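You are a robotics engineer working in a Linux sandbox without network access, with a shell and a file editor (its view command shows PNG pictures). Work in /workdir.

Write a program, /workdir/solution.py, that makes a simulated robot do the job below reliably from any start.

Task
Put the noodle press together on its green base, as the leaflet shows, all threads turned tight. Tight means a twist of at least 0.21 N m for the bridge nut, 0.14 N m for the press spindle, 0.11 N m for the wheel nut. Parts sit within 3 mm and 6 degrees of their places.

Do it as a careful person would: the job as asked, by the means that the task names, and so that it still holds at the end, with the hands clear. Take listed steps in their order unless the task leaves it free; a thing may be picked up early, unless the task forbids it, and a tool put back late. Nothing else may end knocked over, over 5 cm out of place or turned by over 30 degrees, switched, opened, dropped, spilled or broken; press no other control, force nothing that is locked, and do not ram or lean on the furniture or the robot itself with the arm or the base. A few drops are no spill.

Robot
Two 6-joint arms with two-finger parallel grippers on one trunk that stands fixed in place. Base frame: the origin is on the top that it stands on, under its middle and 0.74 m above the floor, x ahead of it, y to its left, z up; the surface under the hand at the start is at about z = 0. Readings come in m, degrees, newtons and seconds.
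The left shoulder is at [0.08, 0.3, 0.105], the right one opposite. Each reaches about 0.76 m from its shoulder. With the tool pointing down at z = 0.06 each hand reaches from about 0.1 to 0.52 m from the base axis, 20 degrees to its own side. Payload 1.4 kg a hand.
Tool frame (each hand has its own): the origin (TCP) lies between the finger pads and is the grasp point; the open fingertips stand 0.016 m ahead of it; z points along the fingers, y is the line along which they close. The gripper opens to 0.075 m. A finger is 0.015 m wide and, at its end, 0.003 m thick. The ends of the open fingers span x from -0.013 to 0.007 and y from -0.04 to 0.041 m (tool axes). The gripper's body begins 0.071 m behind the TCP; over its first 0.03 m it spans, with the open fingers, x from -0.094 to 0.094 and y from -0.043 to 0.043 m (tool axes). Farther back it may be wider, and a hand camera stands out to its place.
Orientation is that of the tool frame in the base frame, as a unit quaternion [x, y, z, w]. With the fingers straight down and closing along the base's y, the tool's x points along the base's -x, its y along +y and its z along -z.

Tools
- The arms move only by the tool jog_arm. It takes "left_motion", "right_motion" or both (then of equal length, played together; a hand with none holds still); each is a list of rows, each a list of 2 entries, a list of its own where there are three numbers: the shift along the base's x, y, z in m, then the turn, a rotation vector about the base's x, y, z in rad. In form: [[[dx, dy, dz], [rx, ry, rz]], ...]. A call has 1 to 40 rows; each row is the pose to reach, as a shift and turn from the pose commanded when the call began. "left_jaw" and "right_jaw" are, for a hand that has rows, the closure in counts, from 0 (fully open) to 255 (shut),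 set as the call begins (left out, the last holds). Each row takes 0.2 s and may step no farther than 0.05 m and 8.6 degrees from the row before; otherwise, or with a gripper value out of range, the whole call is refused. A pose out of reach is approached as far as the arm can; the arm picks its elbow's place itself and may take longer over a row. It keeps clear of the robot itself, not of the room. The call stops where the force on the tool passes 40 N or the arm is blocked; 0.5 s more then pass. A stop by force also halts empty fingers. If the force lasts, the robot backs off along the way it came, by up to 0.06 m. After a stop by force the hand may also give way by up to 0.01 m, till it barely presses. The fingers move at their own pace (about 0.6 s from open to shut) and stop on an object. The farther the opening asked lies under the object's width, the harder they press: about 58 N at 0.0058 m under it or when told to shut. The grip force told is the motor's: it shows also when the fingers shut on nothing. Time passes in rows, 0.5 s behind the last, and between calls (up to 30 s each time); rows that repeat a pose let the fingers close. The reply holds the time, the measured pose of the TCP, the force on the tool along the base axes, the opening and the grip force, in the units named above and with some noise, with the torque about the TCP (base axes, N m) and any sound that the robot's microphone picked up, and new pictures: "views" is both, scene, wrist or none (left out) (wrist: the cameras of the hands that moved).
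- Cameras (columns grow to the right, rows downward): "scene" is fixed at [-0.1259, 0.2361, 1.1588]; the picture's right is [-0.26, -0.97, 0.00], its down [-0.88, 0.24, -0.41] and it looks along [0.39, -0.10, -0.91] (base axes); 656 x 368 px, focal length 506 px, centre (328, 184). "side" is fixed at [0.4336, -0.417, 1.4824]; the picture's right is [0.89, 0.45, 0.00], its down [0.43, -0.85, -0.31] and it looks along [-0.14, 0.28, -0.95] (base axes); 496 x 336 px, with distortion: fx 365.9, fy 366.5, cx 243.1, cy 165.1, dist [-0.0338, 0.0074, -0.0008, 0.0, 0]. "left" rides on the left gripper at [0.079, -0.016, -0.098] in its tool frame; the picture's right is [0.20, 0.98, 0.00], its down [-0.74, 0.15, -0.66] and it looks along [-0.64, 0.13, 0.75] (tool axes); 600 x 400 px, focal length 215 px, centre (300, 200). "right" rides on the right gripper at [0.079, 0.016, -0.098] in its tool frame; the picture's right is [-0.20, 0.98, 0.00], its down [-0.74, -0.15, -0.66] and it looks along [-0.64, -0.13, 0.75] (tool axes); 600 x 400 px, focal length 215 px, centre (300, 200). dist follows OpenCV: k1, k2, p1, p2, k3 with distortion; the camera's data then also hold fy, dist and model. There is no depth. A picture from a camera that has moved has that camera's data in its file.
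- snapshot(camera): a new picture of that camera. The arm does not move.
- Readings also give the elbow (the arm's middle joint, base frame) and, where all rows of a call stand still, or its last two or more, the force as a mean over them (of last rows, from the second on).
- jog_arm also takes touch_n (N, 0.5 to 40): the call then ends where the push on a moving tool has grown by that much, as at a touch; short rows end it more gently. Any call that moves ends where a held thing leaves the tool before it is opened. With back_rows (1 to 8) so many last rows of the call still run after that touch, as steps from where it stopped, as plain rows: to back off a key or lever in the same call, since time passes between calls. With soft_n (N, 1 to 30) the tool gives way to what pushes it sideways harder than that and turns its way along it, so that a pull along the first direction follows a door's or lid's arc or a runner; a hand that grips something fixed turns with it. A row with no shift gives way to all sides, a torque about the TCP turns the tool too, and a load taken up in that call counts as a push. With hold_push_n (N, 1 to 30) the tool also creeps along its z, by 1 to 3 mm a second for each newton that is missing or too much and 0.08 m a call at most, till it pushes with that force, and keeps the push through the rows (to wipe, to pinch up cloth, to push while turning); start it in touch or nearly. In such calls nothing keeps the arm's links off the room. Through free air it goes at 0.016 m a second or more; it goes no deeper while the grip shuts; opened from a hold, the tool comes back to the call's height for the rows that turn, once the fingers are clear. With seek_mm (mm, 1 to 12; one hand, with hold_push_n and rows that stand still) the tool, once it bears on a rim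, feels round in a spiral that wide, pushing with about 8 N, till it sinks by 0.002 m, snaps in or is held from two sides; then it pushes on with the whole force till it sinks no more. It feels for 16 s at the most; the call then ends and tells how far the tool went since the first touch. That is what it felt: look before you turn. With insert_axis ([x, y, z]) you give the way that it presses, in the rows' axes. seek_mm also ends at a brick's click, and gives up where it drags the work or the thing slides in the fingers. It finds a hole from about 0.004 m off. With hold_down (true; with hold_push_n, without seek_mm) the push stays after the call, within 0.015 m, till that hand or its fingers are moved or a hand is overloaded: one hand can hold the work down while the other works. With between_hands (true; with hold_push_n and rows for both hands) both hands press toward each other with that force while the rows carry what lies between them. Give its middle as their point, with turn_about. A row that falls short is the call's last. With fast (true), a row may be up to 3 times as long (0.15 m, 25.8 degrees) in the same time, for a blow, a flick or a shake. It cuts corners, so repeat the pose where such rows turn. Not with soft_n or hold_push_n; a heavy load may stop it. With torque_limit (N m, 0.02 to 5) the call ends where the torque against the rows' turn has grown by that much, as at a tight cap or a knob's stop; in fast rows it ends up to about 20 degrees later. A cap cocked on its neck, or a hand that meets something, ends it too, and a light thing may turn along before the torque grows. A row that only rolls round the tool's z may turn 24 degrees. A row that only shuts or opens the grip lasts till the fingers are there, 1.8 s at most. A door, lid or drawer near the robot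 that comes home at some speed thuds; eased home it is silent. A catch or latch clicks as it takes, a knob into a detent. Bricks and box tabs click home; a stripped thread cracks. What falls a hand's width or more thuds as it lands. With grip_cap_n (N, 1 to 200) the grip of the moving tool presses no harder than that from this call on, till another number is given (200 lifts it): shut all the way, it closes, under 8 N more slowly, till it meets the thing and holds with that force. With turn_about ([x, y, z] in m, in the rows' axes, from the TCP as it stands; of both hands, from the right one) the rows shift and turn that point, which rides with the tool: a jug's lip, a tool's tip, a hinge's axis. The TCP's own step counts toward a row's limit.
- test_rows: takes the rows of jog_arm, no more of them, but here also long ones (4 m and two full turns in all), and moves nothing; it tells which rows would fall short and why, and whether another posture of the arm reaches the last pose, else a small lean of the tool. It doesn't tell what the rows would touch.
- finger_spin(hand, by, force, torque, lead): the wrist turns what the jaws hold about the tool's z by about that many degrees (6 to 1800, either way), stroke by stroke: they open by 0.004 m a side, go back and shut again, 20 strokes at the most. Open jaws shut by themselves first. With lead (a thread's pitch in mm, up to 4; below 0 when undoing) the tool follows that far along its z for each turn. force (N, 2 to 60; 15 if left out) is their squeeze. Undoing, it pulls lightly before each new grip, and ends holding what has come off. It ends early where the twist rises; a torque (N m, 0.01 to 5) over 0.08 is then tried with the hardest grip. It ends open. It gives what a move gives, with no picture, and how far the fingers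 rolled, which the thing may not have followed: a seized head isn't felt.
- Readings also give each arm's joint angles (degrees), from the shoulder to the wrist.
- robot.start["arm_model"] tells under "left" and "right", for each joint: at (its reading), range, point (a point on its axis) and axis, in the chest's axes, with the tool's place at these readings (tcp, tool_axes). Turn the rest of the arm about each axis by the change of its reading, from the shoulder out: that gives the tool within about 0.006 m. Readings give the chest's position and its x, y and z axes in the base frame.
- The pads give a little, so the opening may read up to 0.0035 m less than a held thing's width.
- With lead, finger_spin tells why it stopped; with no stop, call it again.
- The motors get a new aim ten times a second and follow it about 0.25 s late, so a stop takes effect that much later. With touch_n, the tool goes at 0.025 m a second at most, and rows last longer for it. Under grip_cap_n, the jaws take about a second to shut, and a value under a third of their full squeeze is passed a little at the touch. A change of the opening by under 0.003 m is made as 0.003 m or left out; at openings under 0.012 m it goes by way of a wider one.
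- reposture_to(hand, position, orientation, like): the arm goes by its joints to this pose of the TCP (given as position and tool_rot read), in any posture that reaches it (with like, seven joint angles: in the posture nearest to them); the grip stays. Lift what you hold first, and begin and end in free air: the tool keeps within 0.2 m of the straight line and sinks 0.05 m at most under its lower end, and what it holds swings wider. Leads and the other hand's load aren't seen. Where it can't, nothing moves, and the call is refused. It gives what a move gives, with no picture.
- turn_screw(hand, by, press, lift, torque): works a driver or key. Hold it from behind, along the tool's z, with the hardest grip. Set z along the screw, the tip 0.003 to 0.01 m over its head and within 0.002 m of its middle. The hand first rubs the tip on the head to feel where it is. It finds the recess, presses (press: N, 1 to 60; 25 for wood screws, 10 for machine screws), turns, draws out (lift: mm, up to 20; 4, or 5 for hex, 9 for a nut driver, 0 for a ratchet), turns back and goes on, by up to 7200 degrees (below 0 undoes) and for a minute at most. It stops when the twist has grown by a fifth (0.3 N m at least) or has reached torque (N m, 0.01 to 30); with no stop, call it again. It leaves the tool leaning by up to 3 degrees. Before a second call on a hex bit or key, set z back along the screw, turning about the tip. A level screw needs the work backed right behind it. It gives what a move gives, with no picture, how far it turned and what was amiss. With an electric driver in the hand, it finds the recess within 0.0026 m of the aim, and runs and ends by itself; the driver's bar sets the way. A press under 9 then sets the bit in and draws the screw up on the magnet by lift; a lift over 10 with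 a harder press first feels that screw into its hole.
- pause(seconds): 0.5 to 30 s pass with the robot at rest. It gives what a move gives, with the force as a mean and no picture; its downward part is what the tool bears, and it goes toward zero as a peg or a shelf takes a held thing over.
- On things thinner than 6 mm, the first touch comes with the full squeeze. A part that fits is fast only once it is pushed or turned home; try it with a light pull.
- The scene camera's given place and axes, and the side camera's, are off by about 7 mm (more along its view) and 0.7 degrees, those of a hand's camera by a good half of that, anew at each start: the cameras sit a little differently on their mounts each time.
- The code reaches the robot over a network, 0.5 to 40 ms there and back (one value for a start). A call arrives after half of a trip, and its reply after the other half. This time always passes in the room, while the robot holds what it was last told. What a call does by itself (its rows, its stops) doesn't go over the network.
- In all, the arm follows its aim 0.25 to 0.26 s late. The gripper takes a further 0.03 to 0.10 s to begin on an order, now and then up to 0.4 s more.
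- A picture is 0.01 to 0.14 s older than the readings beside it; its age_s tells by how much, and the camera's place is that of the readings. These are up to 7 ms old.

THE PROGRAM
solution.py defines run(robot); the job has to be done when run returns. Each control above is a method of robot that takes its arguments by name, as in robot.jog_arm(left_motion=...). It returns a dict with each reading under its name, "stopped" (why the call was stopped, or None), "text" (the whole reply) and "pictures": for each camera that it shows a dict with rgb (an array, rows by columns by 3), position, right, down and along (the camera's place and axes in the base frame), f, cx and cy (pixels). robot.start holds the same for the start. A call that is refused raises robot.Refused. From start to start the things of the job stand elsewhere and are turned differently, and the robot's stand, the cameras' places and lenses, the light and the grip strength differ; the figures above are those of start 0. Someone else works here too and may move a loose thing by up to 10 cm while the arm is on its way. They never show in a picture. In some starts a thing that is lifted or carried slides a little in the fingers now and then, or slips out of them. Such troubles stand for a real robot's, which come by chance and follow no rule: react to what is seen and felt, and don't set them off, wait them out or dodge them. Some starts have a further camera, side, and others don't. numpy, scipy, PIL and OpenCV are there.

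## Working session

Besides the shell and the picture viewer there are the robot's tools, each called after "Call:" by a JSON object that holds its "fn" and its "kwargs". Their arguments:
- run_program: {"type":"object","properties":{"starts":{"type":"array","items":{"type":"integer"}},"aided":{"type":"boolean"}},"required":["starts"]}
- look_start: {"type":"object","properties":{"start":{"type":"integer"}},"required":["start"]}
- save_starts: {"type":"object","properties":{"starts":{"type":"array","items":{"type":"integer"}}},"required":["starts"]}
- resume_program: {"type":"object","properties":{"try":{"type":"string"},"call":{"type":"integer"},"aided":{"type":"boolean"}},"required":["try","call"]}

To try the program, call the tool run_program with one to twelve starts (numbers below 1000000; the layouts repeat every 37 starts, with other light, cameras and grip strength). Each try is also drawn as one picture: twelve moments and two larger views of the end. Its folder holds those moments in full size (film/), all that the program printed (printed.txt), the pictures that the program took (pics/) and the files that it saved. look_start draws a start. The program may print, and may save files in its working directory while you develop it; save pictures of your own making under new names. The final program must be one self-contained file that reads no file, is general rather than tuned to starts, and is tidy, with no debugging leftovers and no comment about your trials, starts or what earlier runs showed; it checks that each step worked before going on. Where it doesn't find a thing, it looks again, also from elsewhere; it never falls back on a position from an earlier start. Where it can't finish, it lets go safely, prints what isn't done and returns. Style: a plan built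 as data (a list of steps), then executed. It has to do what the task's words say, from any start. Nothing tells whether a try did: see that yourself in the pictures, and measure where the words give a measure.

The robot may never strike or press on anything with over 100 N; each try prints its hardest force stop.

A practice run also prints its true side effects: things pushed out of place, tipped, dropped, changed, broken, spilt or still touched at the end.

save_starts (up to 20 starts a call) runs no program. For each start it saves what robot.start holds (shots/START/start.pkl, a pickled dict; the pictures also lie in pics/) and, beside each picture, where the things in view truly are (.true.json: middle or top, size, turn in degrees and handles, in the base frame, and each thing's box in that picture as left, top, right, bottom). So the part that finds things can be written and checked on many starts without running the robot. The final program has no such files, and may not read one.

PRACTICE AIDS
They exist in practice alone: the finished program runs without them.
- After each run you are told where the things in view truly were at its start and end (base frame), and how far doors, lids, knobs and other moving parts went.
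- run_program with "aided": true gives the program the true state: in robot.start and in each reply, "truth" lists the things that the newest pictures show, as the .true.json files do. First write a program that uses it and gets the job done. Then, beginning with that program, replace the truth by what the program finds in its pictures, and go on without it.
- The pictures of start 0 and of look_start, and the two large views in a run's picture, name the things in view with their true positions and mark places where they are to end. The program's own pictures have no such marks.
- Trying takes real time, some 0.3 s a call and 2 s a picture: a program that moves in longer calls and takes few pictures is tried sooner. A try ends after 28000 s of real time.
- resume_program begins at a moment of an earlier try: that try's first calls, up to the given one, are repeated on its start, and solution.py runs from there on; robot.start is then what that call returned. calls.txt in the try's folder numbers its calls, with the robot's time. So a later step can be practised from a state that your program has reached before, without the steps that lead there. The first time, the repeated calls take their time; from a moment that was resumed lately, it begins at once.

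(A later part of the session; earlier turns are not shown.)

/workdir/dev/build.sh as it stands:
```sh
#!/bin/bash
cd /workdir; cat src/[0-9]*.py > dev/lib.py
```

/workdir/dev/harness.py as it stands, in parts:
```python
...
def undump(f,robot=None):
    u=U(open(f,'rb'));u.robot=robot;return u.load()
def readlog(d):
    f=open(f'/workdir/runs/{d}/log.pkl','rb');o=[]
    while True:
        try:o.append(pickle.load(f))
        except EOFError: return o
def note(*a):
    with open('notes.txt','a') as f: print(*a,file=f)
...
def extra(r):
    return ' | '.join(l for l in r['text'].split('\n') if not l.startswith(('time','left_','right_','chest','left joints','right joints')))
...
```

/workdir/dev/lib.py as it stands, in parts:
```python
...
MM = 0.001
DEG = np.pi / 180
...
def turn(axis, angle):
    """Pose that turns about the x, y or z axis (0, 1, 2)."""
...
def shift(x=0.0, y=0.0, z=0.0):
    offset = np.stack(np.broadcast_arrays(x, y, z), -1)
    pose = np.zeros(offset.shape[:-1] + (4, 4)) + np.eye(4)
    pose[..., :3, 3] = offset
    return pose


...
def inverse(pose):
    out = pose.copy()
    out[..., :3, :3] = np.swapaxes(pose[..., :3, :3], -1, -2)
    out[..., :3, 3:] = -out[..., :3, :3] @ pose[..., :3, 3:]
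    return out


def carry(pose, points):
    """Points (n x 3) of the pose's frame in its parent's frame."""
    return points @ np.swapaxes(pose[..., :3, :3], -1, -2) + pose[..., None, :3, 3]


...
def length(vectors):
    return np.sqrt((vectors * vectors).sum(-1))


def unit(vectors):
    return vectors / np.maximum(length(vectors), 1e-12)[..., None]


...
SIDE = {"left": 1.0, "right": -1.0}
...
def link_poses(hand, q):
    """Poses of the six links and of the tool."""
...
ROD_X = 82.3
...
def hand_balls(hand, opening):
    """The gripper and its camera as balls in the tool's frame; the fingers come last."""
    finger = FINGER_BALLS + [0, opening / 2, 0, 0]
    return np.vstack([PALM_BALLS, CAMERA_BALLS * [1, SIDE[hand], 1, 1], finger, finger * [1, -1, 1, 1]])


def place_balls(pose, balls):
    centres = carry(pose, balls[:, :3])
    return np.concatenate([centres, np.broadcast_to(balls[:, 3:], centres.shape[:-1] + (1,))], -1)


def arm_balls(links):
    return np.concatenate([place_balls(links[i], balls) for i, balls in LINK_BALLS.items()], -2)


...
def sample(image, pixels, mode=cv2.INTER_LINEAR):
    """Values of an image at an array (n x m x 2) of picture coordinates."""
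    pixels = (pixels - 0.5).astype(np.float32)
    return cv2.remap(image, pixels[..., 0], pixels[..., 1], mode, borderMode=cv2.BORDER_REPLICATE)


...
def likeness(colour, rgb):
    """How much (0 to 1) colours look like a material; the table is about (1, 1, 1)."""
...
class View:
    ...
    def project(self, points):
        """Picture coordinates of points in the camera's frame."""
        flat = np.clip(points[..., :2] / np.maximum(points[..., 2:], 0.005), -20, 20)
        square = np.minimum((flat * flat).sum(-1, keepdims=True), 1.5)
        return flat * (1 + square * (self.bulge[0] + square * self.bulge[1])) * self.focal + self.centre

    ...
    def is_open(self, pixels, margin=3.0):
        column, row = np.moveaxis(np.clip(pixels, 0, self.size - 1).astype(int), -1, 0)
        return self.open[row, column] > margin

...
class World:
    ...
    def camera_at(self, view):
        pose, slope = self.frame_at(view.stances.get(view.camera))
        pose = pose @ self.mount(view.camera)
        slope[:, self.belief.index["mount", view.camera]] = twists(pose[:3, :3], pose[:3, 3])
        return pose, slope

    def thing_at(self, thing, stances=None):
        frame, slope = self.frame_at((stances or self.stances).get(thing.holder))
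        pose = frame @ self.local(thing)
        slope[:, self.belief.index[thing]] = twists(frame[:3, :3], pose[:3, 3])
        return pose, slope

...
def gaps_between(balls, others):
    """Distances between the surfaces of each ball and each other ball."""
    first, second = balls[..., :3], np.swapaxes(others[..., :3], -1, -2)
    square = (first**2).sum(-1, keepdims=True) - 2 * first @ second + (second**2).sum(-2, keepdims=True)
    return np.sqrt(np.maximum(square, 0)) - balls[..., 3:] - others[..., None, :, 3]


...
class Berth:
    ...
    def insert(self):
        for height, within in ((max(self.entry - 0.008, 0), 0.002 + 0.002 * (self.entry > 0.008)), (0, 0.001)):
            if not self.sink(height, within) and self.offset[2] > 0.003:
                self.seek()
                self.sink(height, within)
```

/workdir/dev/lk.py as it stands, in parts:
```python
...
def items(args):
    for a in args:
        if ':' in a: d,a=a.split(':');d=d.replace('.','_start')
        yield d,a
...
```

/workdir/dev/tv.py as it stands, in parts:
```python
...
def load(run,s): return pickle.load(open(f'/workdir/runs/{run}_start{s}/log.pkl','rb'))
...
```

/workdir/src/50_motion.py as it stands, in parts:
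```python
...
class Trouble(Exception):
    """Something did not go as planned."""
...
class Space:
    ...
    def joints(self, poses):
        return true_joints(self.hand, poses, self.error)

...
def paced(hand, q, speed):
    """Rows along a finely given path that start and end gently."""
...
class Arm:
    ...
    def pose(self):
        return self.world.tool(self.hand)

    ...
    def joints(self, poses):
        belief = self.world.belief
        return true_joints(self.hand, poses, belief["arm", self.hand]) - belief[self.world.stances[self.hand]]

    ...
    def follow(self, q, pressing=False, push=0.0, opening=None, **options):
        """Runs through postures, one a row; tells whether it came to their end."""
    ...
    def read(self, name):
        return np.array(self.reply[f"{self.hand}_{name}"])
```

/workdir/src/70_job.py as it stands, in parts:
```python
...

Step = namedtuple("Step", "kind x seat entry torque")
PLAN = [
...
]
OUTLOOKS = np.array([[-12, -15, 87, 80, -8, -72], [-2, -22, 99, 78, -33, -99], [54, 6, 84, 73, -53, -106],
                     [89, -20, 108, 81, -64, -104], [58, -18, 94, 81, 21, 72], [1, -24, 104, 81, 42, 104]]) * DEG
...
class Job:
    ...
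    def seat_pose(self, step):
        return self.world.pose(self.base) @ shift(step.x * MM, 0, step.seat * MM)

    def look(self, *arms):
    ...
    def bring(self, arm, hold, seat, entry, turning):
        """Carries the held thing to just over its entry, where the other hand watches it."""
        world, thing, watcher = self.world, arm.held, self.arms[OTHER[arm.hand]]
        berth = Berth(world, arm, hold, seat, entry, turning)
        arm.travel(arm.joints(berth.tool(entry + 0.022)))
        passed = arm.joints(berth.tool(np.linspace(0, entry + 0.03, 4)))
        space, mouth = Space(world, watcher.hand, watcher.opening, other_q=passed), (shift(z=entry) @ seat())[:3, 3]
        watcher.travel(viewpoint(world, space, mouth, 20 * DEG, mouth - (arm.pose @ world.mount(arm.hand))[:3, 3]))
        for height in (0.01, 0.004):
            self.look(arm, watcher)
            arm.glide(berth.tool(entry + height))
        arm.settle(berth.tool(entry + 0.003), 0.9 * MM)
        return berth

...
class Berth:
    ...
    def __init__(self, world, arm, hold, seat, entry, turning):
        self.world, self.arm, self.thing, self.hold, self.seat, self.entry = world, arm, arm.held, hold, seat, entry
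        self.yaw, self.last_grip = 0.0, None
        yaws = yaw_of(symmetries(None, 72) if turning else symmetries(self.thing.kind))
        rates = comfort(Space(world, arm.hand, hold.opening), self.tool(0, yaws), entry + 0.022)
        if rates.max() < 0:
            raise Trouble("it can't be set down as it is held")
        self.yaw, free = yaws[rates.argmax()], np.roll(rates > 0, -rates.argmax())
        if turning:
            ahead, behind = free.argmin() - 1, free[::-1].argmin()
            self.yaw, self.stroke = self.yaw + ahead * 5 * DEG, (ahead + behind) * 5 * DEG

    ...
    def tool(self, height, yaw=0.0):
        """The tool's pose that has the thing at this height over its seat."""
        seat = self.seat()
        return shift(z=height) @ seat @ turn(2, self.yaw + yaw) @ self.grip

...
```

Call:
{"fn": "run_program", "kwargs": {"starts": [0,1,2,3], "aided": true}}

```text
start 0: the program ran to its end; ended at 130 s after 59 calls; force stops 0; side effects: np nut1 is still touched; picture: runs/014_start0/film.png
truly, at the start (base frame, m): drip pan middle [0.304, 0.275, 0.009], turned 25.0 degrees; noodle sieve middle [0.206, 0.447, 0.013], turned -155.0 degrees; barrel yoke middle [0.443, 0.292, 0.008], turned -87.0 degrees; noodle die middle [0.074, -0.165, 0.007], turned -35.0 degrees; dough barrel middle [0.33, -0.222, 0.03], turned 107.0 degrees; wooden plunger middle [0.403, -0.358, 0.04], turned -112.0 degrees; thrust pad middle [0.479, 0.019, 0.009], turned -75.0 degrees; press bridge middle [0.562, 0.441, 0.012], turned 86.0 degrees; short pillar middle [0.238, 0.049, 0.028], turned 26.0 degrees; tall pillar middle [0.404, -0.146, 0.05], turned -67.0 degrees; short pillar middle [0.192, 0.15, 0.028], turned -34.0 degrees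; tall pillar middle [0.488, -0.184, 0.05], turned -98.0 degrees; hand wheel middle [0.453, 0.463, 0.006], turned -85.0 degrees; bridge nut middle [0.562, -0.225, 0.01], turned 114.0 degrees; bridge nut middle [0.302, -0.34, 0.01], turned -99.0 degrees; press spindle middle [0.614, -0.33, 0.013], turned -3.0 degrees
truly, at the end (base frame, m): drip pan middle [0.304, 0.275, 0.009], turned 25.0 degrees; noodle sieve middle [0.206, 0.447, 0.013], turned -155.0 degrees; barrel yoke middle [0.443, 0.292, 0.008], turned -87.0 degrees; noodle die middle [0.074, -0.165, 0.007], turned -35.0 degrees; dough barrel middle [0.33, -0.222, 0.03], turned 107.0 degrees; wooden plunger middle [0.403, -0.358, 0.04], turned -112.0 degrees; thrust pad middle [0.479, 0.019, 0.009], turned -75.0 degrees; press bridge middle [0.562, 0.441, 0.012], turned 86.0 degrees; short pillar middle [0.238, 0.049, 0.028], turned 26.0 degrees; tall pillar middle [0.404, -0.146, 0.05], turned -67.0 degrees; short pillar middle [0.192, 0.15, 0.028], turned -34.0 degrees; tall pillar middle [0.488, -0.184, 0.05], turned -98.0 degrees; hand wheel middle [0.453, 0.463, 0.006], turned -85.0 degrees; bridge nut middle [0.562, -0.225, 0.01], turned 114.0 degrees; bridge nut middle [0.36, -0.032, 0.214], turned -50.0 degrees; press spindle middle [0.614, -0.33, 0.013], turned -3.0 degrees

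start 1: the program ran to its end; ended at 133 s after 61 calls; force stops 0; side effects: np nut1 is still touched; picture: runs/014_start1/film.png
truly, at the start (base frame, m): drip pan middle [0.155, 0.016, 0.009], turned 103.0 degrees; noodle sieve middle [0.332, 0.026, 0.013], turned 1.0 degrees; barrel yoke middle [0.311, 0.166, 0.008], turned 176.0 degrees; noodle die middle [0.218, -0.339, 0.007], turned -172.0 degrees; dough barrel middle [0.179, -0.153, 0.03], turned 72.0 degrees; wooden plunger middle [0.398, -0.624, 0.04], turned 86.0 degrees; thrust pad middle [0.474, -0.571, 0.009], turned 92.0 degrees; press bridge middle [0.554, 0.165, 0.012], turned 2.0 degrees; short pillar middle [0.516, -0.277, 0.028], turned -69.0 degrees; tall pillar middle [0.465, -0.223, 0.05], turned -72.0 degrees; short pillar middle [0.511, -0.123, 0.028], turned -124.0 degrees; tall pillar middle [0.351, -0.307, 0.05], turned -75.0 degrees; hand wheel middle [0.336, 0.37, 0.006], turned 153.0 degrees; bridge nut middle [0.352, -0.516, 0.01], turned 26.0 degrees; bridge nut middle [0.222, -0.403, 0.01], turned -14.0 degrees; press spindle middle [0.367, -0.379, 0.013], turned 111.0 degrees
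truly, at the end (base frame, m): drip pan middle [0.155, 0.016, 0.009], turned 103.0 degrees; noodle sieve middle [0.332, 0.026, 0.013], turned 1.0 degrees; barrel yoke middle [0.311, 0.166, 0.008], turned 176.0 degrees; noodle die middle [0.218, -0.339, 0.007], turned -172.0 degrees; dough barrel middle [0.179, -0.153, 0.03], turned 72.0 degrees; wooden plunger middle [0.398, -0.624, 0.04], turned 86.0 degrees; thrust pad middle [0.474, -0.571, 0.009], turned 92.0 degrees; press bridge middle [0.554, 0.165, 0.012], turned 2.0 degrees; short pillar middle [0.516, -0.277, 0.028], turned -69.0 degrees; tall pillar middle [0.465, -0.223, 0.05], turned -72.0 degrees; short pillar middle [0.511, -0.123, 0.028], turned -124.0 degrees; tall pillar middle [0.351, -0.307, 0.05], turned -75.0 degrees; hand wheel middle [0.336, 0.37, 0.006], turned 153.0 degrees; bridge nut middle [0.352, -0.516, 0.01], turned 26.0 degrees; bridge nut middle [0.36, -0.232, 0.214], turned 17.0 degrees; press spindle middle [0.367, -0.379, 0.013], turned 111.0 degrees

start 2: the program ran to its end; ended at 304 s after 133 calls; force stops 0; side effects: np nut0 is still touched; picture: runs/014_start2/film.png
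truly, at the start (base frame, m): drip pan middle [0.142, 0.469, 0.009], turned -127.0 degrees; noodle sieve middle [0.545, 0.664, 0.013], turned 168.0 degrees; barrel yoke middle [0.395, 0.49, 0.008], turned -61.0 degrees; noodle die middle [0.11, 0.167, 0.007], turned 7.0 degrees; dough barrel middle [0.098, 0.005, 0.03], turned 176.0 degrees; wooden plunger middle [0.464, -0.179, 0.04], turned -6.0 degrees; thrust pad middle [0.426, 0.004, 0.009], turned -48.0 degrees; press bridge middle [0.577, 0.487, 0.012], turned -61.0 degrees; short pillar middle [0.255, 0.373, 0.028], turned -107.0 degrees; tall pillar middle [0.375, 0.075, 0.05], turned -127.0 degrees; short pillar middle [0.192, 0.201, 0.028], turned -6.0 degrees; tall pillar middle [0.379, -0.006, 0.05], turned -91.0 degrees; hand wheel middle [0.339, 0.701, 0.006], turned 0.0 degrees; bridge nut middle [0.473, 0.219, 0.01], turned 73.0 degrees; bridge nut middle [0.428, -0.306, 0.01], turned 56.0 degrees; press spindle middle [0.478, 0.121, 0.013], turned 72.0 degrees
truly, at the end (base frame, m): drip pan middle [0.142, 0.469, 0.009], turned -127.0 degrees; noodle sieve middle [0.545, 0.664, 0.013], turned 168.0 degrees; barrel yoke middle [0.395, 0.49, 0.008], turned -61.0 degrees; noodle die middle [0.11, 0.167, 0.007], turned 7.0 degrees; dough barrel middle [0.098, 0.005, 0.03], turned 176.0 degrees; wooden plunger middle [0.464, -0.179, 0.04], turned -6.0 degrees; thrust pad middle [0.426, 0.004, 0.009], turned -48.0 degrees; press bridge middle [0.577, 0.487, 0.012], turned -61.0 degrees; short pillar middle [0.255, 0.373, 0.028], turned -107.0 degrees; tall pillar middle [0.375, 0.075, 0.05], turned -127.0 degrees; short pillar middle [0.192, 0.201, 0.028], turned -6.0 degrees; tall pillar middle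 [0.379, -0.006, 0.05], turned -91.0 degrees; hand wheel middle [0.339, 0.701, 0.006], turned 0.0 degrees; bridge nut middle [0.36, 0.168, 0.209], turned 22.0 degrees; bridge nut middle [0.428, -0.306, 0.01], turned 56.0 degrees; press spindle middle [0.478, 0.121, 0.013], turned 72.0 degrees

start 3: the program ran to its end; ended at 307 s after 133 calls; force stops 0; side effects: np nut0 is still touched; picture: runs/014_start3/film.png
truly, at the start (base frame, m): drip pan middle [0.164, 0.414, 0.009], turned 7.0 degrees; noodle sieve middle [0.2, 0.666, 0.013], turned 20.0 degrees; barrel yoke middle [0.364, 0.481, 0.008], turned -87.0 degrees; noodle die middle [0.138, 0.154, 0.007], turned 158.0 degrees; dough barrel middle [0.098, -0.064, 0.03], turned -70.0 degrees; wooden plunger middle [0.614, -0.148, 0.04], turned 41.0 degrees; thrust pad middle [0.274, -0.128, 0.009], turned 84.0 degrees; press bridge middle [0.498, 0.526, 0.012], turned 97.0 degrees; short pillar middle [0.236, -0.065, 0.028], turned -7.0 degrees; tall pillar middle [0.34, 0.072, 0.05], turned -87.0 degrees; short pillar middle [0.109, -0.166, 0.028], turned 101.0 degrees; tall pillar middle [0.483, 0.089, 0.05], turned -93.0 degrees; hand wheel middle [0.459, 0.738, 0.006], turned -140.0 degrees; bridge nut middle [0.225, 0.133, 0.01], turned 115.0 degrees; bridge nut middle [0.338, -0.146, 0.01], turned -64.0 degrees; press spindle middle [0.391, 0.067, 0.013], turned 76.0 degrees
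truly, at the end (base frame, m): drip pan middle [0.164, 0.414, 0.009], turned 7.0 degrees; noodle sieve middle [0.2, 0.666, 0.013], turned 20.0 degrees; barrel yoke middle [0.364, 0.481, 0.008], turned -87.0 degrees; noodle die middle [0.138, 0.154, 0.007], turned 158.0 degrees; dough barrel middle [0.098, -0.064, 0.03], turned -70.0 degrees; wooden plunger middle [0.614, -0.148, 0.04], turned 41.0 degrees; thrust pad middle [0.274, -0.128, 0.009], turned 84.0 degrees; press bridge middle [0.498, 0.526, 0.012], turned 97.0 degrees; short pillar middle [0.236, -0.065, 0.028], turned -7.0 degrees; tall pillar middle [0.34, 0.072, 0.05], turned -87.0 degrees; short pillar middle [0.109, -0.166, 0.028], turned 101.0 degrees; tall pillar middle [0.483, 0.089, 0.05], turned -93.0 degrees; hand wheel middle [0.459, 0.738, 0.006], turned -140.0 degrees; bridge nut middle [0.36, 0.168, 0.209], turned -167.0 degrees; bridge nut middle [0.338, -0.146, 0.01], turned -64.0 degrees; press spindle middle [0.391, 0.067, 0.013], turned 76.0 degrees
```

```bash
cd /workdir; for s in 0 1 2 3; do echo == $s; grep -v STATE runs/014_start$s/notes.txt | cut -c1-220 | head -48; done
```

```text
== 0
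choose bridge nut right 42 False 7.0
41 look r bridge nut sup 0.97 base -1.00 [-0.2 -0.2 -0.  -0.  -0.  -0. ] 
43 look r bridge nut sup 0.89 base -1.00 [-0.4 -0.1 -0.1 -0.  -0.   0. ] 
47 look r bridge nut sup 0.75 base -1.00 [-0.1 -0.1  3.4 -0.3  8.1 -0.1] MOVED
width 0.0271
50 look rl bridge nut sup 0.70 base 0.85 [-0.6 -0.5 -2.2 -0.8 -9.7  0.7] MOVED
52 look rl bridge nut sup 0.66 base 0.82 [ 0.1  0.1 -0.7  0.1  0.7 -0.5] 
stroke 110.0
57 down [0.1 0.5 6.9] [ 1.1 -0.5 -0.6] [3.3, 0.5, 4.4] [-0.24, 0.55, 0.03] 0.0271 58.2 
58 turned [-0.9  0.3  6.5] [ -0.3  -0.4 -56.3] [0.2, -2.8, -0.6] [0.19, 0.18, 0.07] 0.0274 19.8 [(0.204, -50.0, 0)]
59 after [-0.8  0.2  6.6] [ -0.3  -0.3 -56.3] [0.8, -1.6, 1.5] [0.25, 0.21, 0.03] 0.0274 20.0 
== 1
choose bridge nut right 42 False 7.2
41 look r bridge nut sup 1.00 base -1.00 [ 1.   0.5 -0.  -0.  -0.   0. ] 
43 look r bridge nut sup 1.00 base -1.00 [ 0.2  0.2 -0.  -0.  -0.  -0. ] 
47 look r bridge nut sup 0.86 base -1.00 [-0.1 -0.1 -0.5 -0.1 -0.2 -0. ] 
width 0.0272
51 look rl bridge nut sup 0.84 base 0.87 [-0.9  0.   1.3 -0.1 -0.4  0.3] 
53 look rl bridge nut sup 0.79 base 0.88 [-0.   0.   0.2 -0.1 -0.2  0.1] 
stroke 100.0
59 down [-0.7  0.5  6.9] [ 0.3 -0.3 -0.5] [0.0, -1.5, 4.6] [-0.01, 0.31, 0.02] 0.0272 56.7 
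60 turned [-0.7  0.4  6.7] [ -0.9  -0.2 -99.8] [0.5, -0.3, 0.0] [0.19, -0.15, 0.02] 0.0274 23.1 [(0.204, 17.0, 0)]
61 after [-0.7  0.4  6.7] [ -0.9  -0.2 -99.8] [-0.1, -0.7, -0.3] [0.08, -0.09, 0.02] 0.0274 22.9 
== 2
choose bridge nut left 35 False 0.2
40 look l bridge nut sup 0.98 base -1.00 [ 1.7 -1.4 -0.   0.  -0.  -0. ] 
42 look l bridge nut sup 0.87 base -1.00 [ 0.4 -0.1  0.   0.  -0.  -0. ] 
47 look l bridge nut sup 0.93 base -1.00 [-0.   0.   0.  -0.1 -0.7 -0.4] 
width 0.0269
50 look lr bridge nut sup 0.82 base 0.89 [ 2.1  0.1  1.6 -0.2  1.   0.5] 
52 look lr bridge nut sup 0.79 base 0.89 [-0.   0.   0.5  0.1  0.  -0.2] 
stroke 110.0
59 down [0.2 0.  7.1] [-0.3 -0.8 -0.5] [1.0, -2.6, 5.1] [0.38, 0.3, 0.07] 0.0269 57.9 
60 turned [0.4 0.9 6.3] [  -0.3    0.6 -109.6] [-1.5, -0.6, 0.0] [-0.04, -0.07, 0.06] 0.0272 19.9 [(0.204, -2.0, 0)]
61 pulled [1.1 1.3 7.2] [  -0.4    0.8 -109.7] [-3.4, -0.5, -6.7] [0.04, -0.24, 0.03] 0.0272 19.9 
66 shut [0.8 0.3 6.8] [ 0.4 -0.2 -0. ] [0.5, -1.4, -0.7] [0.02, -0.02, 0.03] 0.027 17.3 
67 turned [0.8 0.1 5.2] [   0.8   -0.  -109.6] [-0.6, -0.5, 2.9] [-0.04, 0.12, 0.03] 0.027 16.1 [(0.204, -112.0, 0)]
68 pulled [ 1.2 -0.2  6.2] [   1.1   -0.2 -109.8] [-1.4, -1.3, -3.6] [0.02, 0.03, 0.05] 0.027 16.6 
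72 shut [0.9 0.1 4.2] [-0.3  0.3  0.1] [1.0, -0.6, 0.4] [0.02, 0.0, 0.01] 0.027 15.7 
73 turned [ 1.1 -0.3  3.3] [   0.6   -0.3 -109.1] [0.2, -0.7, 1.5] [-0.02, 0.1, 0.06] 0.027 16.9 [(0.203, 139.0, 0)]
77 shut [1.  0.  4.3] [-0.  -0.   0.3] [-0.3, -0.2, 0.5] [-0.03, 0.01, 0.02] 0.027 16.0 
78 turned [ 1.2 -0.5  3.4] [   0.2   -0.4 -109.1] [0.7, -0.5, -0.1] [0.0, 0.13, 0.01] 0.027 17.3 [(0.203, 29.0, 0)]
82 shut [ 0.2 -0.6  2.9] [-0.3 -0.2  0.4] [-0.5, 1.2, -0.4] [-0.17, -0.08, 0.02] 0.027 16.4 
83 turned [0.9 0.2 2.3] [   0.1   -0.5 -109.7] [-0.7, 0.5, -1.7] [-0.04, -0.02, 0.03] 0.027 17.2 [(0.203, -80.0, 0)]
87 shut [ 0.2 -0.8  2.1] [-0.4 -0.3  0.2] [0.9, 0.4, 0.4] [-0.11, 0.01, -0.04] 0.0272 17.1 
88 turned [ 1.1 -0.1  1.6] [   0.8   -0.1 -109.3] [-0.5, -0.1, 0.8] [-0.02, 0.11, 0.04] 0.027 16.4 [(0.202, 171.0, 0)]
93 shut [ 0.7 -0.3  2.2] [ 0.2 -0.1  0.1] [0.4, 0.4, 0.5] [0.04, 0.03, -0.03] 0.027 16.4 
94 turned [ 1.1 -0.3  1.7] [  -0.    -0.5 -109.5] [-0.8, -1.1, -2.4] [0.0, 0.0, 0.02] 0.027 17.1 [(0.202, 62.0, 0)]
98 shut [1.9 1.  3. ] [ 0.1 -0.2  0.3] [0.8, -0.2, 1.9] [0.02, 0.02, 0.02] 0.027 17.0 
99 turned [ 1.1 -1.   2.3] [   0.5    0.1 -109.6] [-0.8, -0.3, -3.3] [-0.08, -0.04, -0.01] 0.027 16.4 [(0.201, -48.0, 0)]
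103 shut [ 0.4 -0.5  2.3] [-0.1 -0.   0.1] [-0.3, 0.0, -0.7] [0.01, -0.01, -0.02] 0.027 16.8 
104 turned [1.1 0.1 1.5] [   0.1   -0.2 -109.1] [-0.8, -0.9, -0.8] [-0.03, 0.1, 0.04] 0.027 17.1 [(0.201, -156.0, 0)]
108 shut [1.5 0.4 2. ] [ 0.1 -0.   0.4] [-0.1, 0.6, 0.1] [-0.05, -0.05, -0.03] 0.0272 16.8 
109 turned [ 0.8 -1.6  1.4] [   0.2   -0.8 -109.4] [0.7, -0.3, 0.7] [0.02, 0.11, 0.0] 0.0272 16.4 [(0.201, 95.0, 0)]
113 shut [ 0.3 -0.5  2.1] [ 0.  -0.  -0.1] [-0.5, -0.6, 0.1] [0.03, 0.0, 0.0] 0.0274 16.5 
114 turned [1.2 0.4 1.4] [   0.7   -0.5 -109.6] [-1.0, -0.3, -0.6] [-0.03, 0.01, 0.08] 0.0274 16.6 [(0.2, -14.0, 0)]
118 shut [ 0.7 -0.2  1.6] [-0.2 -0.   0. ] [0.0, 1.3, 0.0] [-0.01, -0.03, 0.01] 0.0274 16.1 
119 turned [1.1 0.3 0.9] [   0.5   -0.1 -109. ] [-1.0, -0.4, -0.3] [-0.03, -0.03, 0.03] 0.0274 16.9 [(0.2, -122.0, 0)]
123 shut [1.3 0.2 1.8] [ 0.4 -0.   0.1] [-0.6, 0.7, -0.8] [-0.03, -0.01, -0.03] 0.0272 16.4 
124 turned [ 1.2 -1.   1.1] [   0.3   -0.3 -109.3] [-0.3, -0.6, -0.3] [-0.02, -0.02, 0.04] 0.0272 15.8 [(0.199, 130.0, 0)]
128 shut [1.  0.3 2.1] [-0.1 -0.2  0.3] [-0.2, 1.7, -0.2] [-0.01, -0.06, 0.0] 0.0272 16.4 
129 turned [ 0.6 -1.4  1.1] [   0.1   -0.4 -109.5] [-0.5, 0.0, 0.6] [-0.06, 0.01, 0.01] 0.027 16.5 [(0.199, 22.0, 0)]
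133 shut [ 0.8 -0.6  1.6] [ 0.  -0.5  0.1] [0.3, 1.4, 0.1] [-0.09, -0.05, -0.02] 0.0272 16.8 
== 3
choose bridge nut left 42 False 7.2
41 look l bridge nut sup 0.90 base 0.76 [-0.1  0.7 -0.  -0.  -0.  -0. ] 
43 look l bridge nut sup 0.94 base 0.63 [ 0.1  0.2 -0.  -0.  -0.  -0. ] 
47 look l bridge nut sup 0.89 base 0.82 [-0.3  0.2 -0.2 -0.3 -0.6  0.1] 
width 0.0269
50 look lr bridge nut sup 0.80 base 0.84 [-0.3  0.   0.6  0.3 -0.2 -0.2] 
52 look lr bridge nut sup 0.80 base 0.84 [-0.1  0.1  0.3  0.   0.2  0. ] 
stroke 105.0
59 down [0.7 0.7 7.1] [-0.  -0.8 -0.4] [2.3, -3.0, 6.3] [0.43, 0.32, 0.03] 0.0269 55.3 
60 turned [0.2 0.6 6.4] [  -1.     0.4 -105.3] [-2.9, -2.0, -0.7] [0.13, -0.25, 0.02] 0.0271 23.6 [(0.204, 109.0, 0)]
61 pulled [-0.1 -0.1  7.6] [  -1.9    0.7 -105.8] [-0.2, -1.6, -4.9] [0.11, -0.16, 0.05] 0.0273 24.1 
66 shut [ 0.2 -0.4  7.4] [ 0.2 -0.1  0.2] [-0.1, 0.8, -0.4] [-0.01, -0.03, -0.01] 0.0273 17.1 
67 turned [ 0.4 -0.1  6.6] [   0.2    0.2 -104.5] [-0.6, -0.9, 1.7] [0.02, 0.08, 0.02] 0.0273 16.6 [(0.204, 4.0, 0)]
68 pulled [-0.1 -1.7  7.6] [   0.2    0.  -104.6] [1.0, 0.5, -0.2] [0.01, 0.01, -0.06] 0.0273 17.2 
73 shut [ 0.3 -0.2  6.5] [-0.1  0.4  0.1] [1.1, -0.6, 0.7] [-0.07, -0.04, -0.03] 0.0273 16.2 
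74 turned [ 0.2 -1.4  6.3] [   0.6    0.3 -104.5] [0.4, 0.4, 0.6] [-0.05, -0.03, 0.06] 0.0273 16.4 [(0.203, -101.0, 0)]
78 shut [0.4 0.6 7.3] [-0.2  0.   0.3] [-0.3, 0.4, 1.9] [-0.11, -0.09, -0.03] 0.0275 16.5 
79 turned [ 0.4 -0.   6.7] [   0.4   -0.  -104.1] [1.4, -2.0, -0.6] [0.0, 0.18, 0.05] 0.0275 16.7 [(0.203, 155.0, 0)]
83 shut [0.7 1.  7.3] [0.3 0.3 0.2] [1.2, -1.2, 2.6] [0.06, 0.03, 0.07] 0.0275 16.4 
84 turned [ 0.5 -0.6  6.9] [   0.3   -0.  -104.6] [-2.0, 0.0, -1.3] [-0.09, -0.03, 0.04] 0.0275 16.2 [(0.203, 50.0, 0)]
88 shut [0.4 0.4 7.4] [ 0.   0.2 -0.1] [-0.3, -0.4, -0.3] [-0.01, -0.01, 0.03] 0.0275 16.4 
89 turned [ 0.3 -0.2  7.3] [   0.3   -0.  -104.1] [-0.2, -1.2, -1.7] [-0.01, 0.17, 0.07] 0.0275 16.0 [(0.202, -54.0, 0)]
93 shut [0.4 0.8 6.9] [-0.1  0.1  0.3] [-1.9, 2.9, 0.5] [-0.2, -0.15, -0.02] 0.0275 16.9 
94 turned [-0.  -0.7  6.7] [   0.3   -0.1 -104.4] [-4.0, -0.5, -3.0] [-0.04, -0.11, 0.06] 0.0273 16.2 [(0.202, -157.0, 0)]
98 shut [0.4 0.2 6.7] [ 0.1 -0.1  0.1] [0.4, -1.4, 0.9] [0.05, 0.02, -0.02] 0.0273 16.5 
99 turned [ 0.4 -0.2  6.4] [   0.1   -0.1 -104.1] [-0.9, -0.7, -1.3] [-0.02, 0.12, 0.05] 0.0273 16.3 [(0.202, 99.0, 0)]
103 shut [0.3 0.  7.1] [-0.   0.1  0.1] [0.7, -0.7, 2.2] [-0.03, -0.02, -0.04] 0.0271 16.3 
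104 turned [ 0.5 -0.7  6.6] [   0.    -0.1 -104.5] [-0.5, -0.8, -2.2] [-0.03, 0.01, 0.05] 0.0271 16.6 [(0.201, -6.0, 0)]
108 shut [0.7 0.3 7.1] [ 0.  -0.1  0.1] [0.3, 0.9, 0.4] [0.01, 0.01, -0.03] 0.0271 15.8 
109 turned [ 0.7 -0.9  6.6] [   0.2   -0.4 -104.4] [-1.9, -1.9, -2.1] [-0.04, 0.04, 0.03] 0.0269 16.5 [(0.201, -110.0, 0)]
113 shut [0.8 0.7 7.4] [ 0.2 -0.1  0.2] [1.2, -0.2, 1.5] [0.03, 0.01, 0.0] 0.0271 16.5 
114 turned [ 0.5 -0.7  6.9] [   0.3    0.1 -104.5] [-1.1, -0.8, -0.8] [-0.04, 0.09, 0.04] 0.0271 16.0 [(0.2, 145.0, 0)]
118 shut [0.6 0.  7.3] [-0. -0. -0.] [0.1, 2.0, 0.1] [-0.07, -0.07, -0.04] 0.0273 16.9 
119 turned [ 0.5 -0.9  6.5] [   0.3    0.2 -104.1] [-0.9, 0.1, -0.2] [-0.05, -0.02, 0.01] 0.0273 16.6 [(0.2, 41.0, 0)]
123 shut [0.8 0.6 6.3] [-0.1  0.2  0. ] [-1.1, 1.3, 1.6] [0.05, -0.01, 0.06] 0.0273 16.6 
124 turned [ 0.5 -0.7  5.7] [   0.4   -0.1 -104.2] [-0.7, -0.9, 0.0] [-0.03, 0.11, 0.01] 0.0273 16.0 [(0.2, -63.0, 0)]
128 shut [0.4 0.3 5.3] [ 0.2  0.1 -0. ] [0.9, 0.2, -0.6] [0.03, 0.01, 0.02] 0.0275 16.5 
129 turned [ 0.4 -0.5  5.1] [   0.2   -0.4 -104.2] [0.0, -1.4, -1.6] [-0.04, 0.09, 0.05] 0.0275 16.3 [(0.199, -167.0, 0)]
133 shut [1.1 0.9 5.8] [-0.1  0.1  0.1] [-0.3, -0.7, 1.0] [-0.13, -0.09, -0.03] 0.0275 16.4 
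```

```bash
cd /workdir; cat > dev/t20.py <<'E'
import sys; sys.path.insert(0,'/workdir/dev')
from harness import *
for d,n in (('014_start0',58),('014_start1',60),('014_start2',60),('014_start2',67)):
    for e in readlog(d):
        if e[0]==n: print(d,e[3]['stopped'],'|',extra(e[3])[:400],len(e[2].get('left_motion',e[2].get('right_motion'))),e[3]['wall'][1])
L=readlog('014_start2')
for a,b in zip(L[70:82],L[71:83]): print(b[0],round(b[3]['time']-a[3]['time'],2),round(b[3]['wall'][1],2),len(b[2].get('left_motion',[])),{k:v for k,v in b[2].items() if 'motion' not in k})
E
python dev/t20.py; cat runs/014_start2/printed.txt | head; ls runs/014_start2 | head -30; tail -3 runs/014_start2/calls.txt | cut -c1-300
```

```text
014_start0 None | right hand out of reach, approached as far as the arm can: row 13 (row 13: the arm would meet the other arm; short by 0.001 m and 8.0 degrees) 22 4.001034736633301
014_start1 stopped in row 20 (right hand): the torque grew by the amount asked; the commanded pose is now the measured one | stopped in row 20 (right hand): the torque grew by the amount asked; the commanded pose is now the measured one 20 8.50102686882019
014_start2 None |  22 7.634797811508179
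014_start2 None |  22 6.829803466796875
72 1.9 1.65 1 {'grip_cap_n': 20, 'left_jaw': 255}
73 4.9 6.46 22 {'views': 'wrist', 'torque_limit': 0.3, 'grip_cap_n': 20}
74 0.7 1.07 1 {}
75 0.9 0.68 1 {'left_jaw': 105}
76 4.0 1.97 17 {}
77 1.9 1.4 1 {'grip_cap_n': 20, 'left_jaw': 255}
78 4.9 5.84 22 {'views': 'wrist', 'torque_limit': 0.3, 'grip_cap_n': 20}
79 0.8 0.82 1 {}
80 0.9 0.62 1 {'left_jaw': 105}
81 3.9 1.94 17 {}
82 1.9 1.39 1 {'grip_cap_n': 20, 'left_jaw': 255}
83 4.9 5.22 22 {'views': 'wrist', 'torque_limit': 0.3, 'grip_cap_n': 20}
calls.txt
film
film.png
log.pkl
look0040.pkl
look0042.pkl
look0047.pkl
look0050.pkl
look0052.pkl
notes.txt
pics
printed.txt
solution.py
state0037.pkl
state0047.pkl
state0055.pkl
state0066.pkl
state0072.pkl
state0077.pkl
state0082.pkl
state0087.pkl
state0093.pkl
state0098.pkl
state0103.pkl
state0108.pkl
state0113.pkl
state0118.pkl
state0123.pkl
state0128.pkl
state0133.pkl
131 297.8 s jog_arm
132 301.8 s jog_arm
133 303.7 s jog_arm
```

```bash
cd /workdir; cat > dev/t20.py <<'E'
import sys; sys.path.insert(0,'/workdir/dev')
from harness import *
import glob
j=undump(sorted(glob.glob('/workdir/runs/014_start0/state*'))[-1]);w=j.world
r=[e for e in readlog('014_start0') if e[0]==58][0][3]
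w.note(r)
print(r['left_position'],r['right_position'],r['left_elbow'],r['right_elbow'],r['left_joint angles'],r['right_joint angles'])
B={}
for h in SIDE:
    l=link_poses(h,w.stances[h].q);B[h]=np.vstack([arm_balls(l),place_balls(l[-1],hand_balls(h,w.stances[h].opening))])
    print(h,[x[:3,3].round(3) for x in l[2:]])
g=gaps_between(B['left'],B['right']);i=np.unravel_index(g.argmin(),g.shape);print(g.min(),i,B['left'][i[0]],B['right'][i[1]],len(arm_balls(l)))
E
python dev/t20.py; ls runs/014_start0/film
```

```text
[0.2711, -0.032, 0.3228] [0.361, -0.0419, 0.2134] [0.05, 0.322, 0.365] [0.091, -0.273, 0.3679] [65.4, -9.7, 0.0, 89.0, 39.5, 114.8, 24.0] [41.6, 4.5, 0.0, 84.9, 53.1, 92.8, 1.9]
left [array([0.05 , 0.322, 0.365]), array([0.145, 0.114, 0.47 ]), array([0.172, 0.055, 0.434]), array([0.172, 0.055, 0.434]), array([ 0.271, -0.032,  0.323])]
right [array([ 0.09 , -0.273,  0.368]), array([ 0.273, -0.111,  0.431]), array([ 0.307, -0.081,  0.372]), array([ 0.307, -0.081,  0.372]), array([ 0.361, -0.042,  0.213])]
0.018440259299983164 (np.int64(45), np.int64(31)) [ 0.29802385 -0.00480185  0.30763143  0.004     ] [ 0.32167927 -0.0326623   0.29950805  0.015     ] 18
00_0s.png
01_11s.png
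02_26s.png
03_31s.png
04_47s.png
05_58s.png
06_72s.png
07_91s.png
08_102s.png
09_109s.png
10_122s.png
11_130s.png
```

View /workdir/runs/014_start0/film.png

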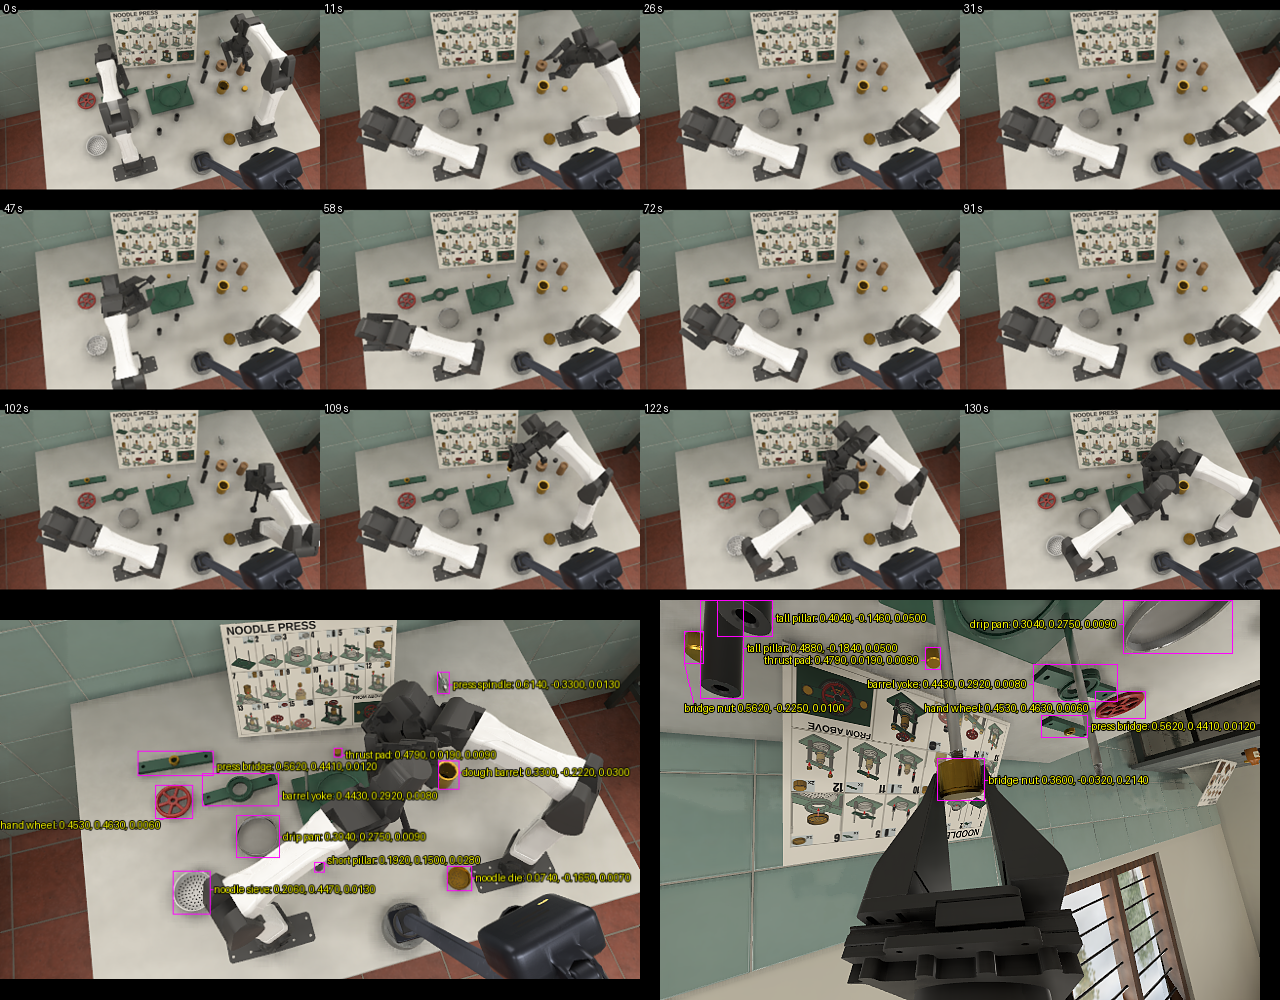

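```bash
cd /workdir; python - <<'E'
f='src/70_job.py';s=open(f).read()
a=s.index('Step = namedtuple');b=s.index('OUTLOOKS =')
s=s[:a]+'''# A part goes to x on the base, in or on another part.  Heights (mm) are those of its foot: where it
# begins to engage and where it ends.  A thread must take the torque (N m).
Step = namedtuple("Step", "kind x on entry seat torque", defaults=[0])
PLAN = [
    Step("drip pan", 0, "base", 22, 18),
    Step("noodle sieve", 0, "drip pan", 35, 21),
    Step("short pillar", ROD_X, "base", 211, 18),
    Step("short pillar", -ROD_X, "base", 211, 18),
    Step("barrel yoke", 0, "base", 211, 73),
    Step("noodle die", 0, "barrel yoke", 89, 83),
    Step("dough barrel", 0, "noodle die", 97, 86),
    Step("wooden plunger", 0, "dough barrel", 146, 86),
    Step("thrust pad", 0, "wooden plunger", 165, 158),
    Step("tall pillar", ROD_X, "base", 211, 83),
    Step("tall pillar", -ROD_X, "base", 211, 83),
    Step("press bridge", 0, "base", 211, 183),
    Step("bridge nut", ROD_X, "base", 211, 197, 0.21),
    Step("bridge nut", -ROD_X, "base", 211, 197, 0.21),
    Step("press spindle", 0, "press bridge", 207, 177, 0.14),
    Step("hand wheel", 0, "press spindle", 248, 226),
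    Step("wheel nut", 0, "press spindle", 248, 238, 0.11),
]
'''+s[b:]
s=s.replace('''        return self.world.pose(self.base) @ shift(step.x * MM, 0, step.seat * MM)
''','''        """A part's place: as near to its place on the base as the part that takes it allows."""
        seat = self.world.pose(self.base) @ shift(step.x * MM, 0, step.seat * MM)
        below = self.world.pose(next(thing for thing in self.world.things if thing.kind == step.on))
        aside = (below @ shift(step.x * MM, 0, step.entry * MM - below[2, 3]) - seat)[:2, 3]
        return shift(*unit(aside) * max(length(aside) - 0.5 * MM, 0)) @ seat
''')
s=s.replace('''        passed = arm.joints(berth.tool(np.linspace(0, entry + 0.03, 4)))
''','''        passed = arm.joints(np.concatenate([berth.tool(np.linspace(0, entry + 0.03, 4), yaw) for yaw in np.arange(0, -berth.stroke - 0.3, -0.4)]))
''')
s=s.replace("self.yaw, self.last_grip = 0.0, None","self.yaw, self.stroke, self.last_grip = 0.0, 0.0, None")
s+='''
    def swing(self, start, end, height, speed, **options):
        """Swings the tool about the seat's axis, once the jaws have done as told."""
        q = paced(self.arm.hand, self.arm.joints(self.tool(height, np.linspace(start, end, 40))), speed)
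        if not self.arm.follow(np.vstack([self.arm.aim, q]), **options):
            raise Trouble("the arm was stopped while turning")
'''
open(f,'w').write(s)
f='src/50_motion.py';s=open(f).read()
open(f,'w').write(s)
f='src/40_find.py';s=open(f).read()
s+='''

def align_spokes(world, views, wheel):
    """Turns the wheel's frame so that a spoke lies along its x."""
    angles, wave = np.arange(120) * 3 * DEG, 0
    ring = np.c_[np.cos(angles), np.sin(angles), 0 * angles + 0.25] * 26 * MM
    for view in views:
        seen = carry(inverse(world.camera_at(view)[0]) @ world.thing_at(wheel, view.stances)[0], ring)
        pixels = view.project(seen)
        red = likeness("red", sample(view.rgb, pixels[None]))[0]
        wave += ((red - 0.4) * view.is_open(pixels) * np.exp(6j * angles) / length(seen) ** 2).sum()
    wheel.anchor = wheel.anchor @ turn(2, np.angle(wave) / 6)
'''
open(f,'w').write(s)
E
bash dev/build.sh; cat dev/zoom.py dev/tv.py | cut -c1-220; python - <<'E'
import json
print([t for t in json.load(open('/workdir/shots/0/pics/000_scene.true.json')) if 'spindle' in t['name'] or 'wheel' in t['name']] if isinstance(json.load(open('/workdir/shots/0/pics/000_scene.true.json')),list) else str(json.load(open('/workdir/shots/0/pics/000_scene.true.json')))[:600])
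E
```

```text
# zoom.py size cols kind run:n ...  crops round a thing; kind may be changed by =kind ; env RAW
from lk import *
ims=[];S=int(sys.argv[1])
for a in sys.argv[3:]:
    if a[0]=='=': kind,*at=a[1:].split('@');continue
    if ':' in a: d,a=a.split(':');d=d.replace('.','_start')
    w,v,ms=replay(d,a);C=inverse(w.camera_at(v)[0])
    t=min([t for t in w.things if kind in t.kind],key=lambda t:length((C@w.pose(t))[:3,3]))
    P=np.vstack([piece_corners(p) for p in SHAPES[t.kind]])
    if at: x,y,z,r=np.array(at[0].split(','),float)*MM;P=np.array([x,y,z])+r*np.r_[np.eye(3),-np.eye(3)]
    p=v.size-v.project(carry(C@w.pose(t),P));mid=(p.min(0)+p.max(0))/2;k=min(S/np.ptp(p,axis=0).max()/1.15,8)
    if os.environ.get('RAW'): w.things=[];ms=[]
    im=draw(w,v,ms,k,False);im=cv2.warpAffine(im,np.array([[1,0,round(S/2-k*mid[0])],[0,1.,round(S/2-k*mid[1])]]),(S,S));cv2.putText(im,a,(4,14),0,.5,(0,255,255));ims.append(im)
cv2.imwrite('/workdir/v/a.png',grid(ims,int(sys.argv[2])))
from lib import *
import lib
from util import truth, grid
import pickle, time, sys
def load(run,s): return pickle.load(open(f'/workdir/runs/{run}_start{s}/log.pkl','rb'))
def tpose(t):
    c=np.array(t['centre'])
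    if t['name']=='press spindle' and t['tilt']>45:
        return shift(*c)@turn(2,t['yaw']*DEG)@turn(1,np.pi/2)@shift(z=-0.0355)
    return shift(c[0],c[1],t['foot_top_z'][0])@turn(2,t['yaw']*DEG)
def draw(w,view,matches=(),sc=2,grip=True):
    im=cv2.resize(view.raw[...,::-1],None,fx=sc,fy=sc,interpolation=cv2.INTER_CUBIC)
    def dot(p,c):
        if np.all(np.abs(p)<3000): cv2.circle(im,tuple(np.rint((p*sc-0.5)*8).astype(int).tolist()),6,c,-1,cv2.LINE_AA,3)
    if w.things:
      for t,o in w.outlines(view,w.things).items():
        for p in o[1]: dot(p,(255,0,255))
    if grip and view.camera in SIDE:
        pts,_=gripper_contour(view.camera,view.stances[view.camera].opening)
        for p in view.project(carry(inverse(w.mount(view.camera)),pts)): dot(p,(0,255,255))
    for m in matches:
        if m.view is view:
            miss=w.misfit(m)[0];cam=w.camera_at(view)[0]
            px=view.project(carry(inverse(cam)@w.thing_at(m.thing,view.stances)[0],m.points))
            for p,n,d,k in zip(px,m.normals,miss,m.weights):
                if k>0: dot(p-n*d,(0,255,0) if abs(d)<1 else (0,0,255))
    return im[::-1,::-1] if view.camera in SIDE else im
{'time_s': 0.0, 'things': [{'name': 'drip pan', 'centre': [0.304, 0.275, 0.009], 'size': [0.104, 0.104, 0.017], 'yaw': 25.0, 'tilt': 0, 'foot_top_z': [0.0, 0.017], 'box': [246, 200, 286, 240]}, {'name': 'noodle sieve', 'centre': [0.206, 0.447, 0.013], 'size': [0.096, 0.096, 0.026], 'yaw': -155.0, 'tilt': 0, 'foot_top_z': [0.0, 0.026], 'box': [177, 257, 222, 301]}, {'name': 'barrel yoke', 'centre': [0.443, 0.292, 0.008], 'size': [0.194, 0.067, 0.016], 'yaw': -87.0, 'tilt': 0, 'foot_top_z': [0.0, 0.016], 'box': [207, 157, 285, 190]}, {'name': 'noodle die', 'centre': [0.074, -0.165, 0.007], 'size
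```

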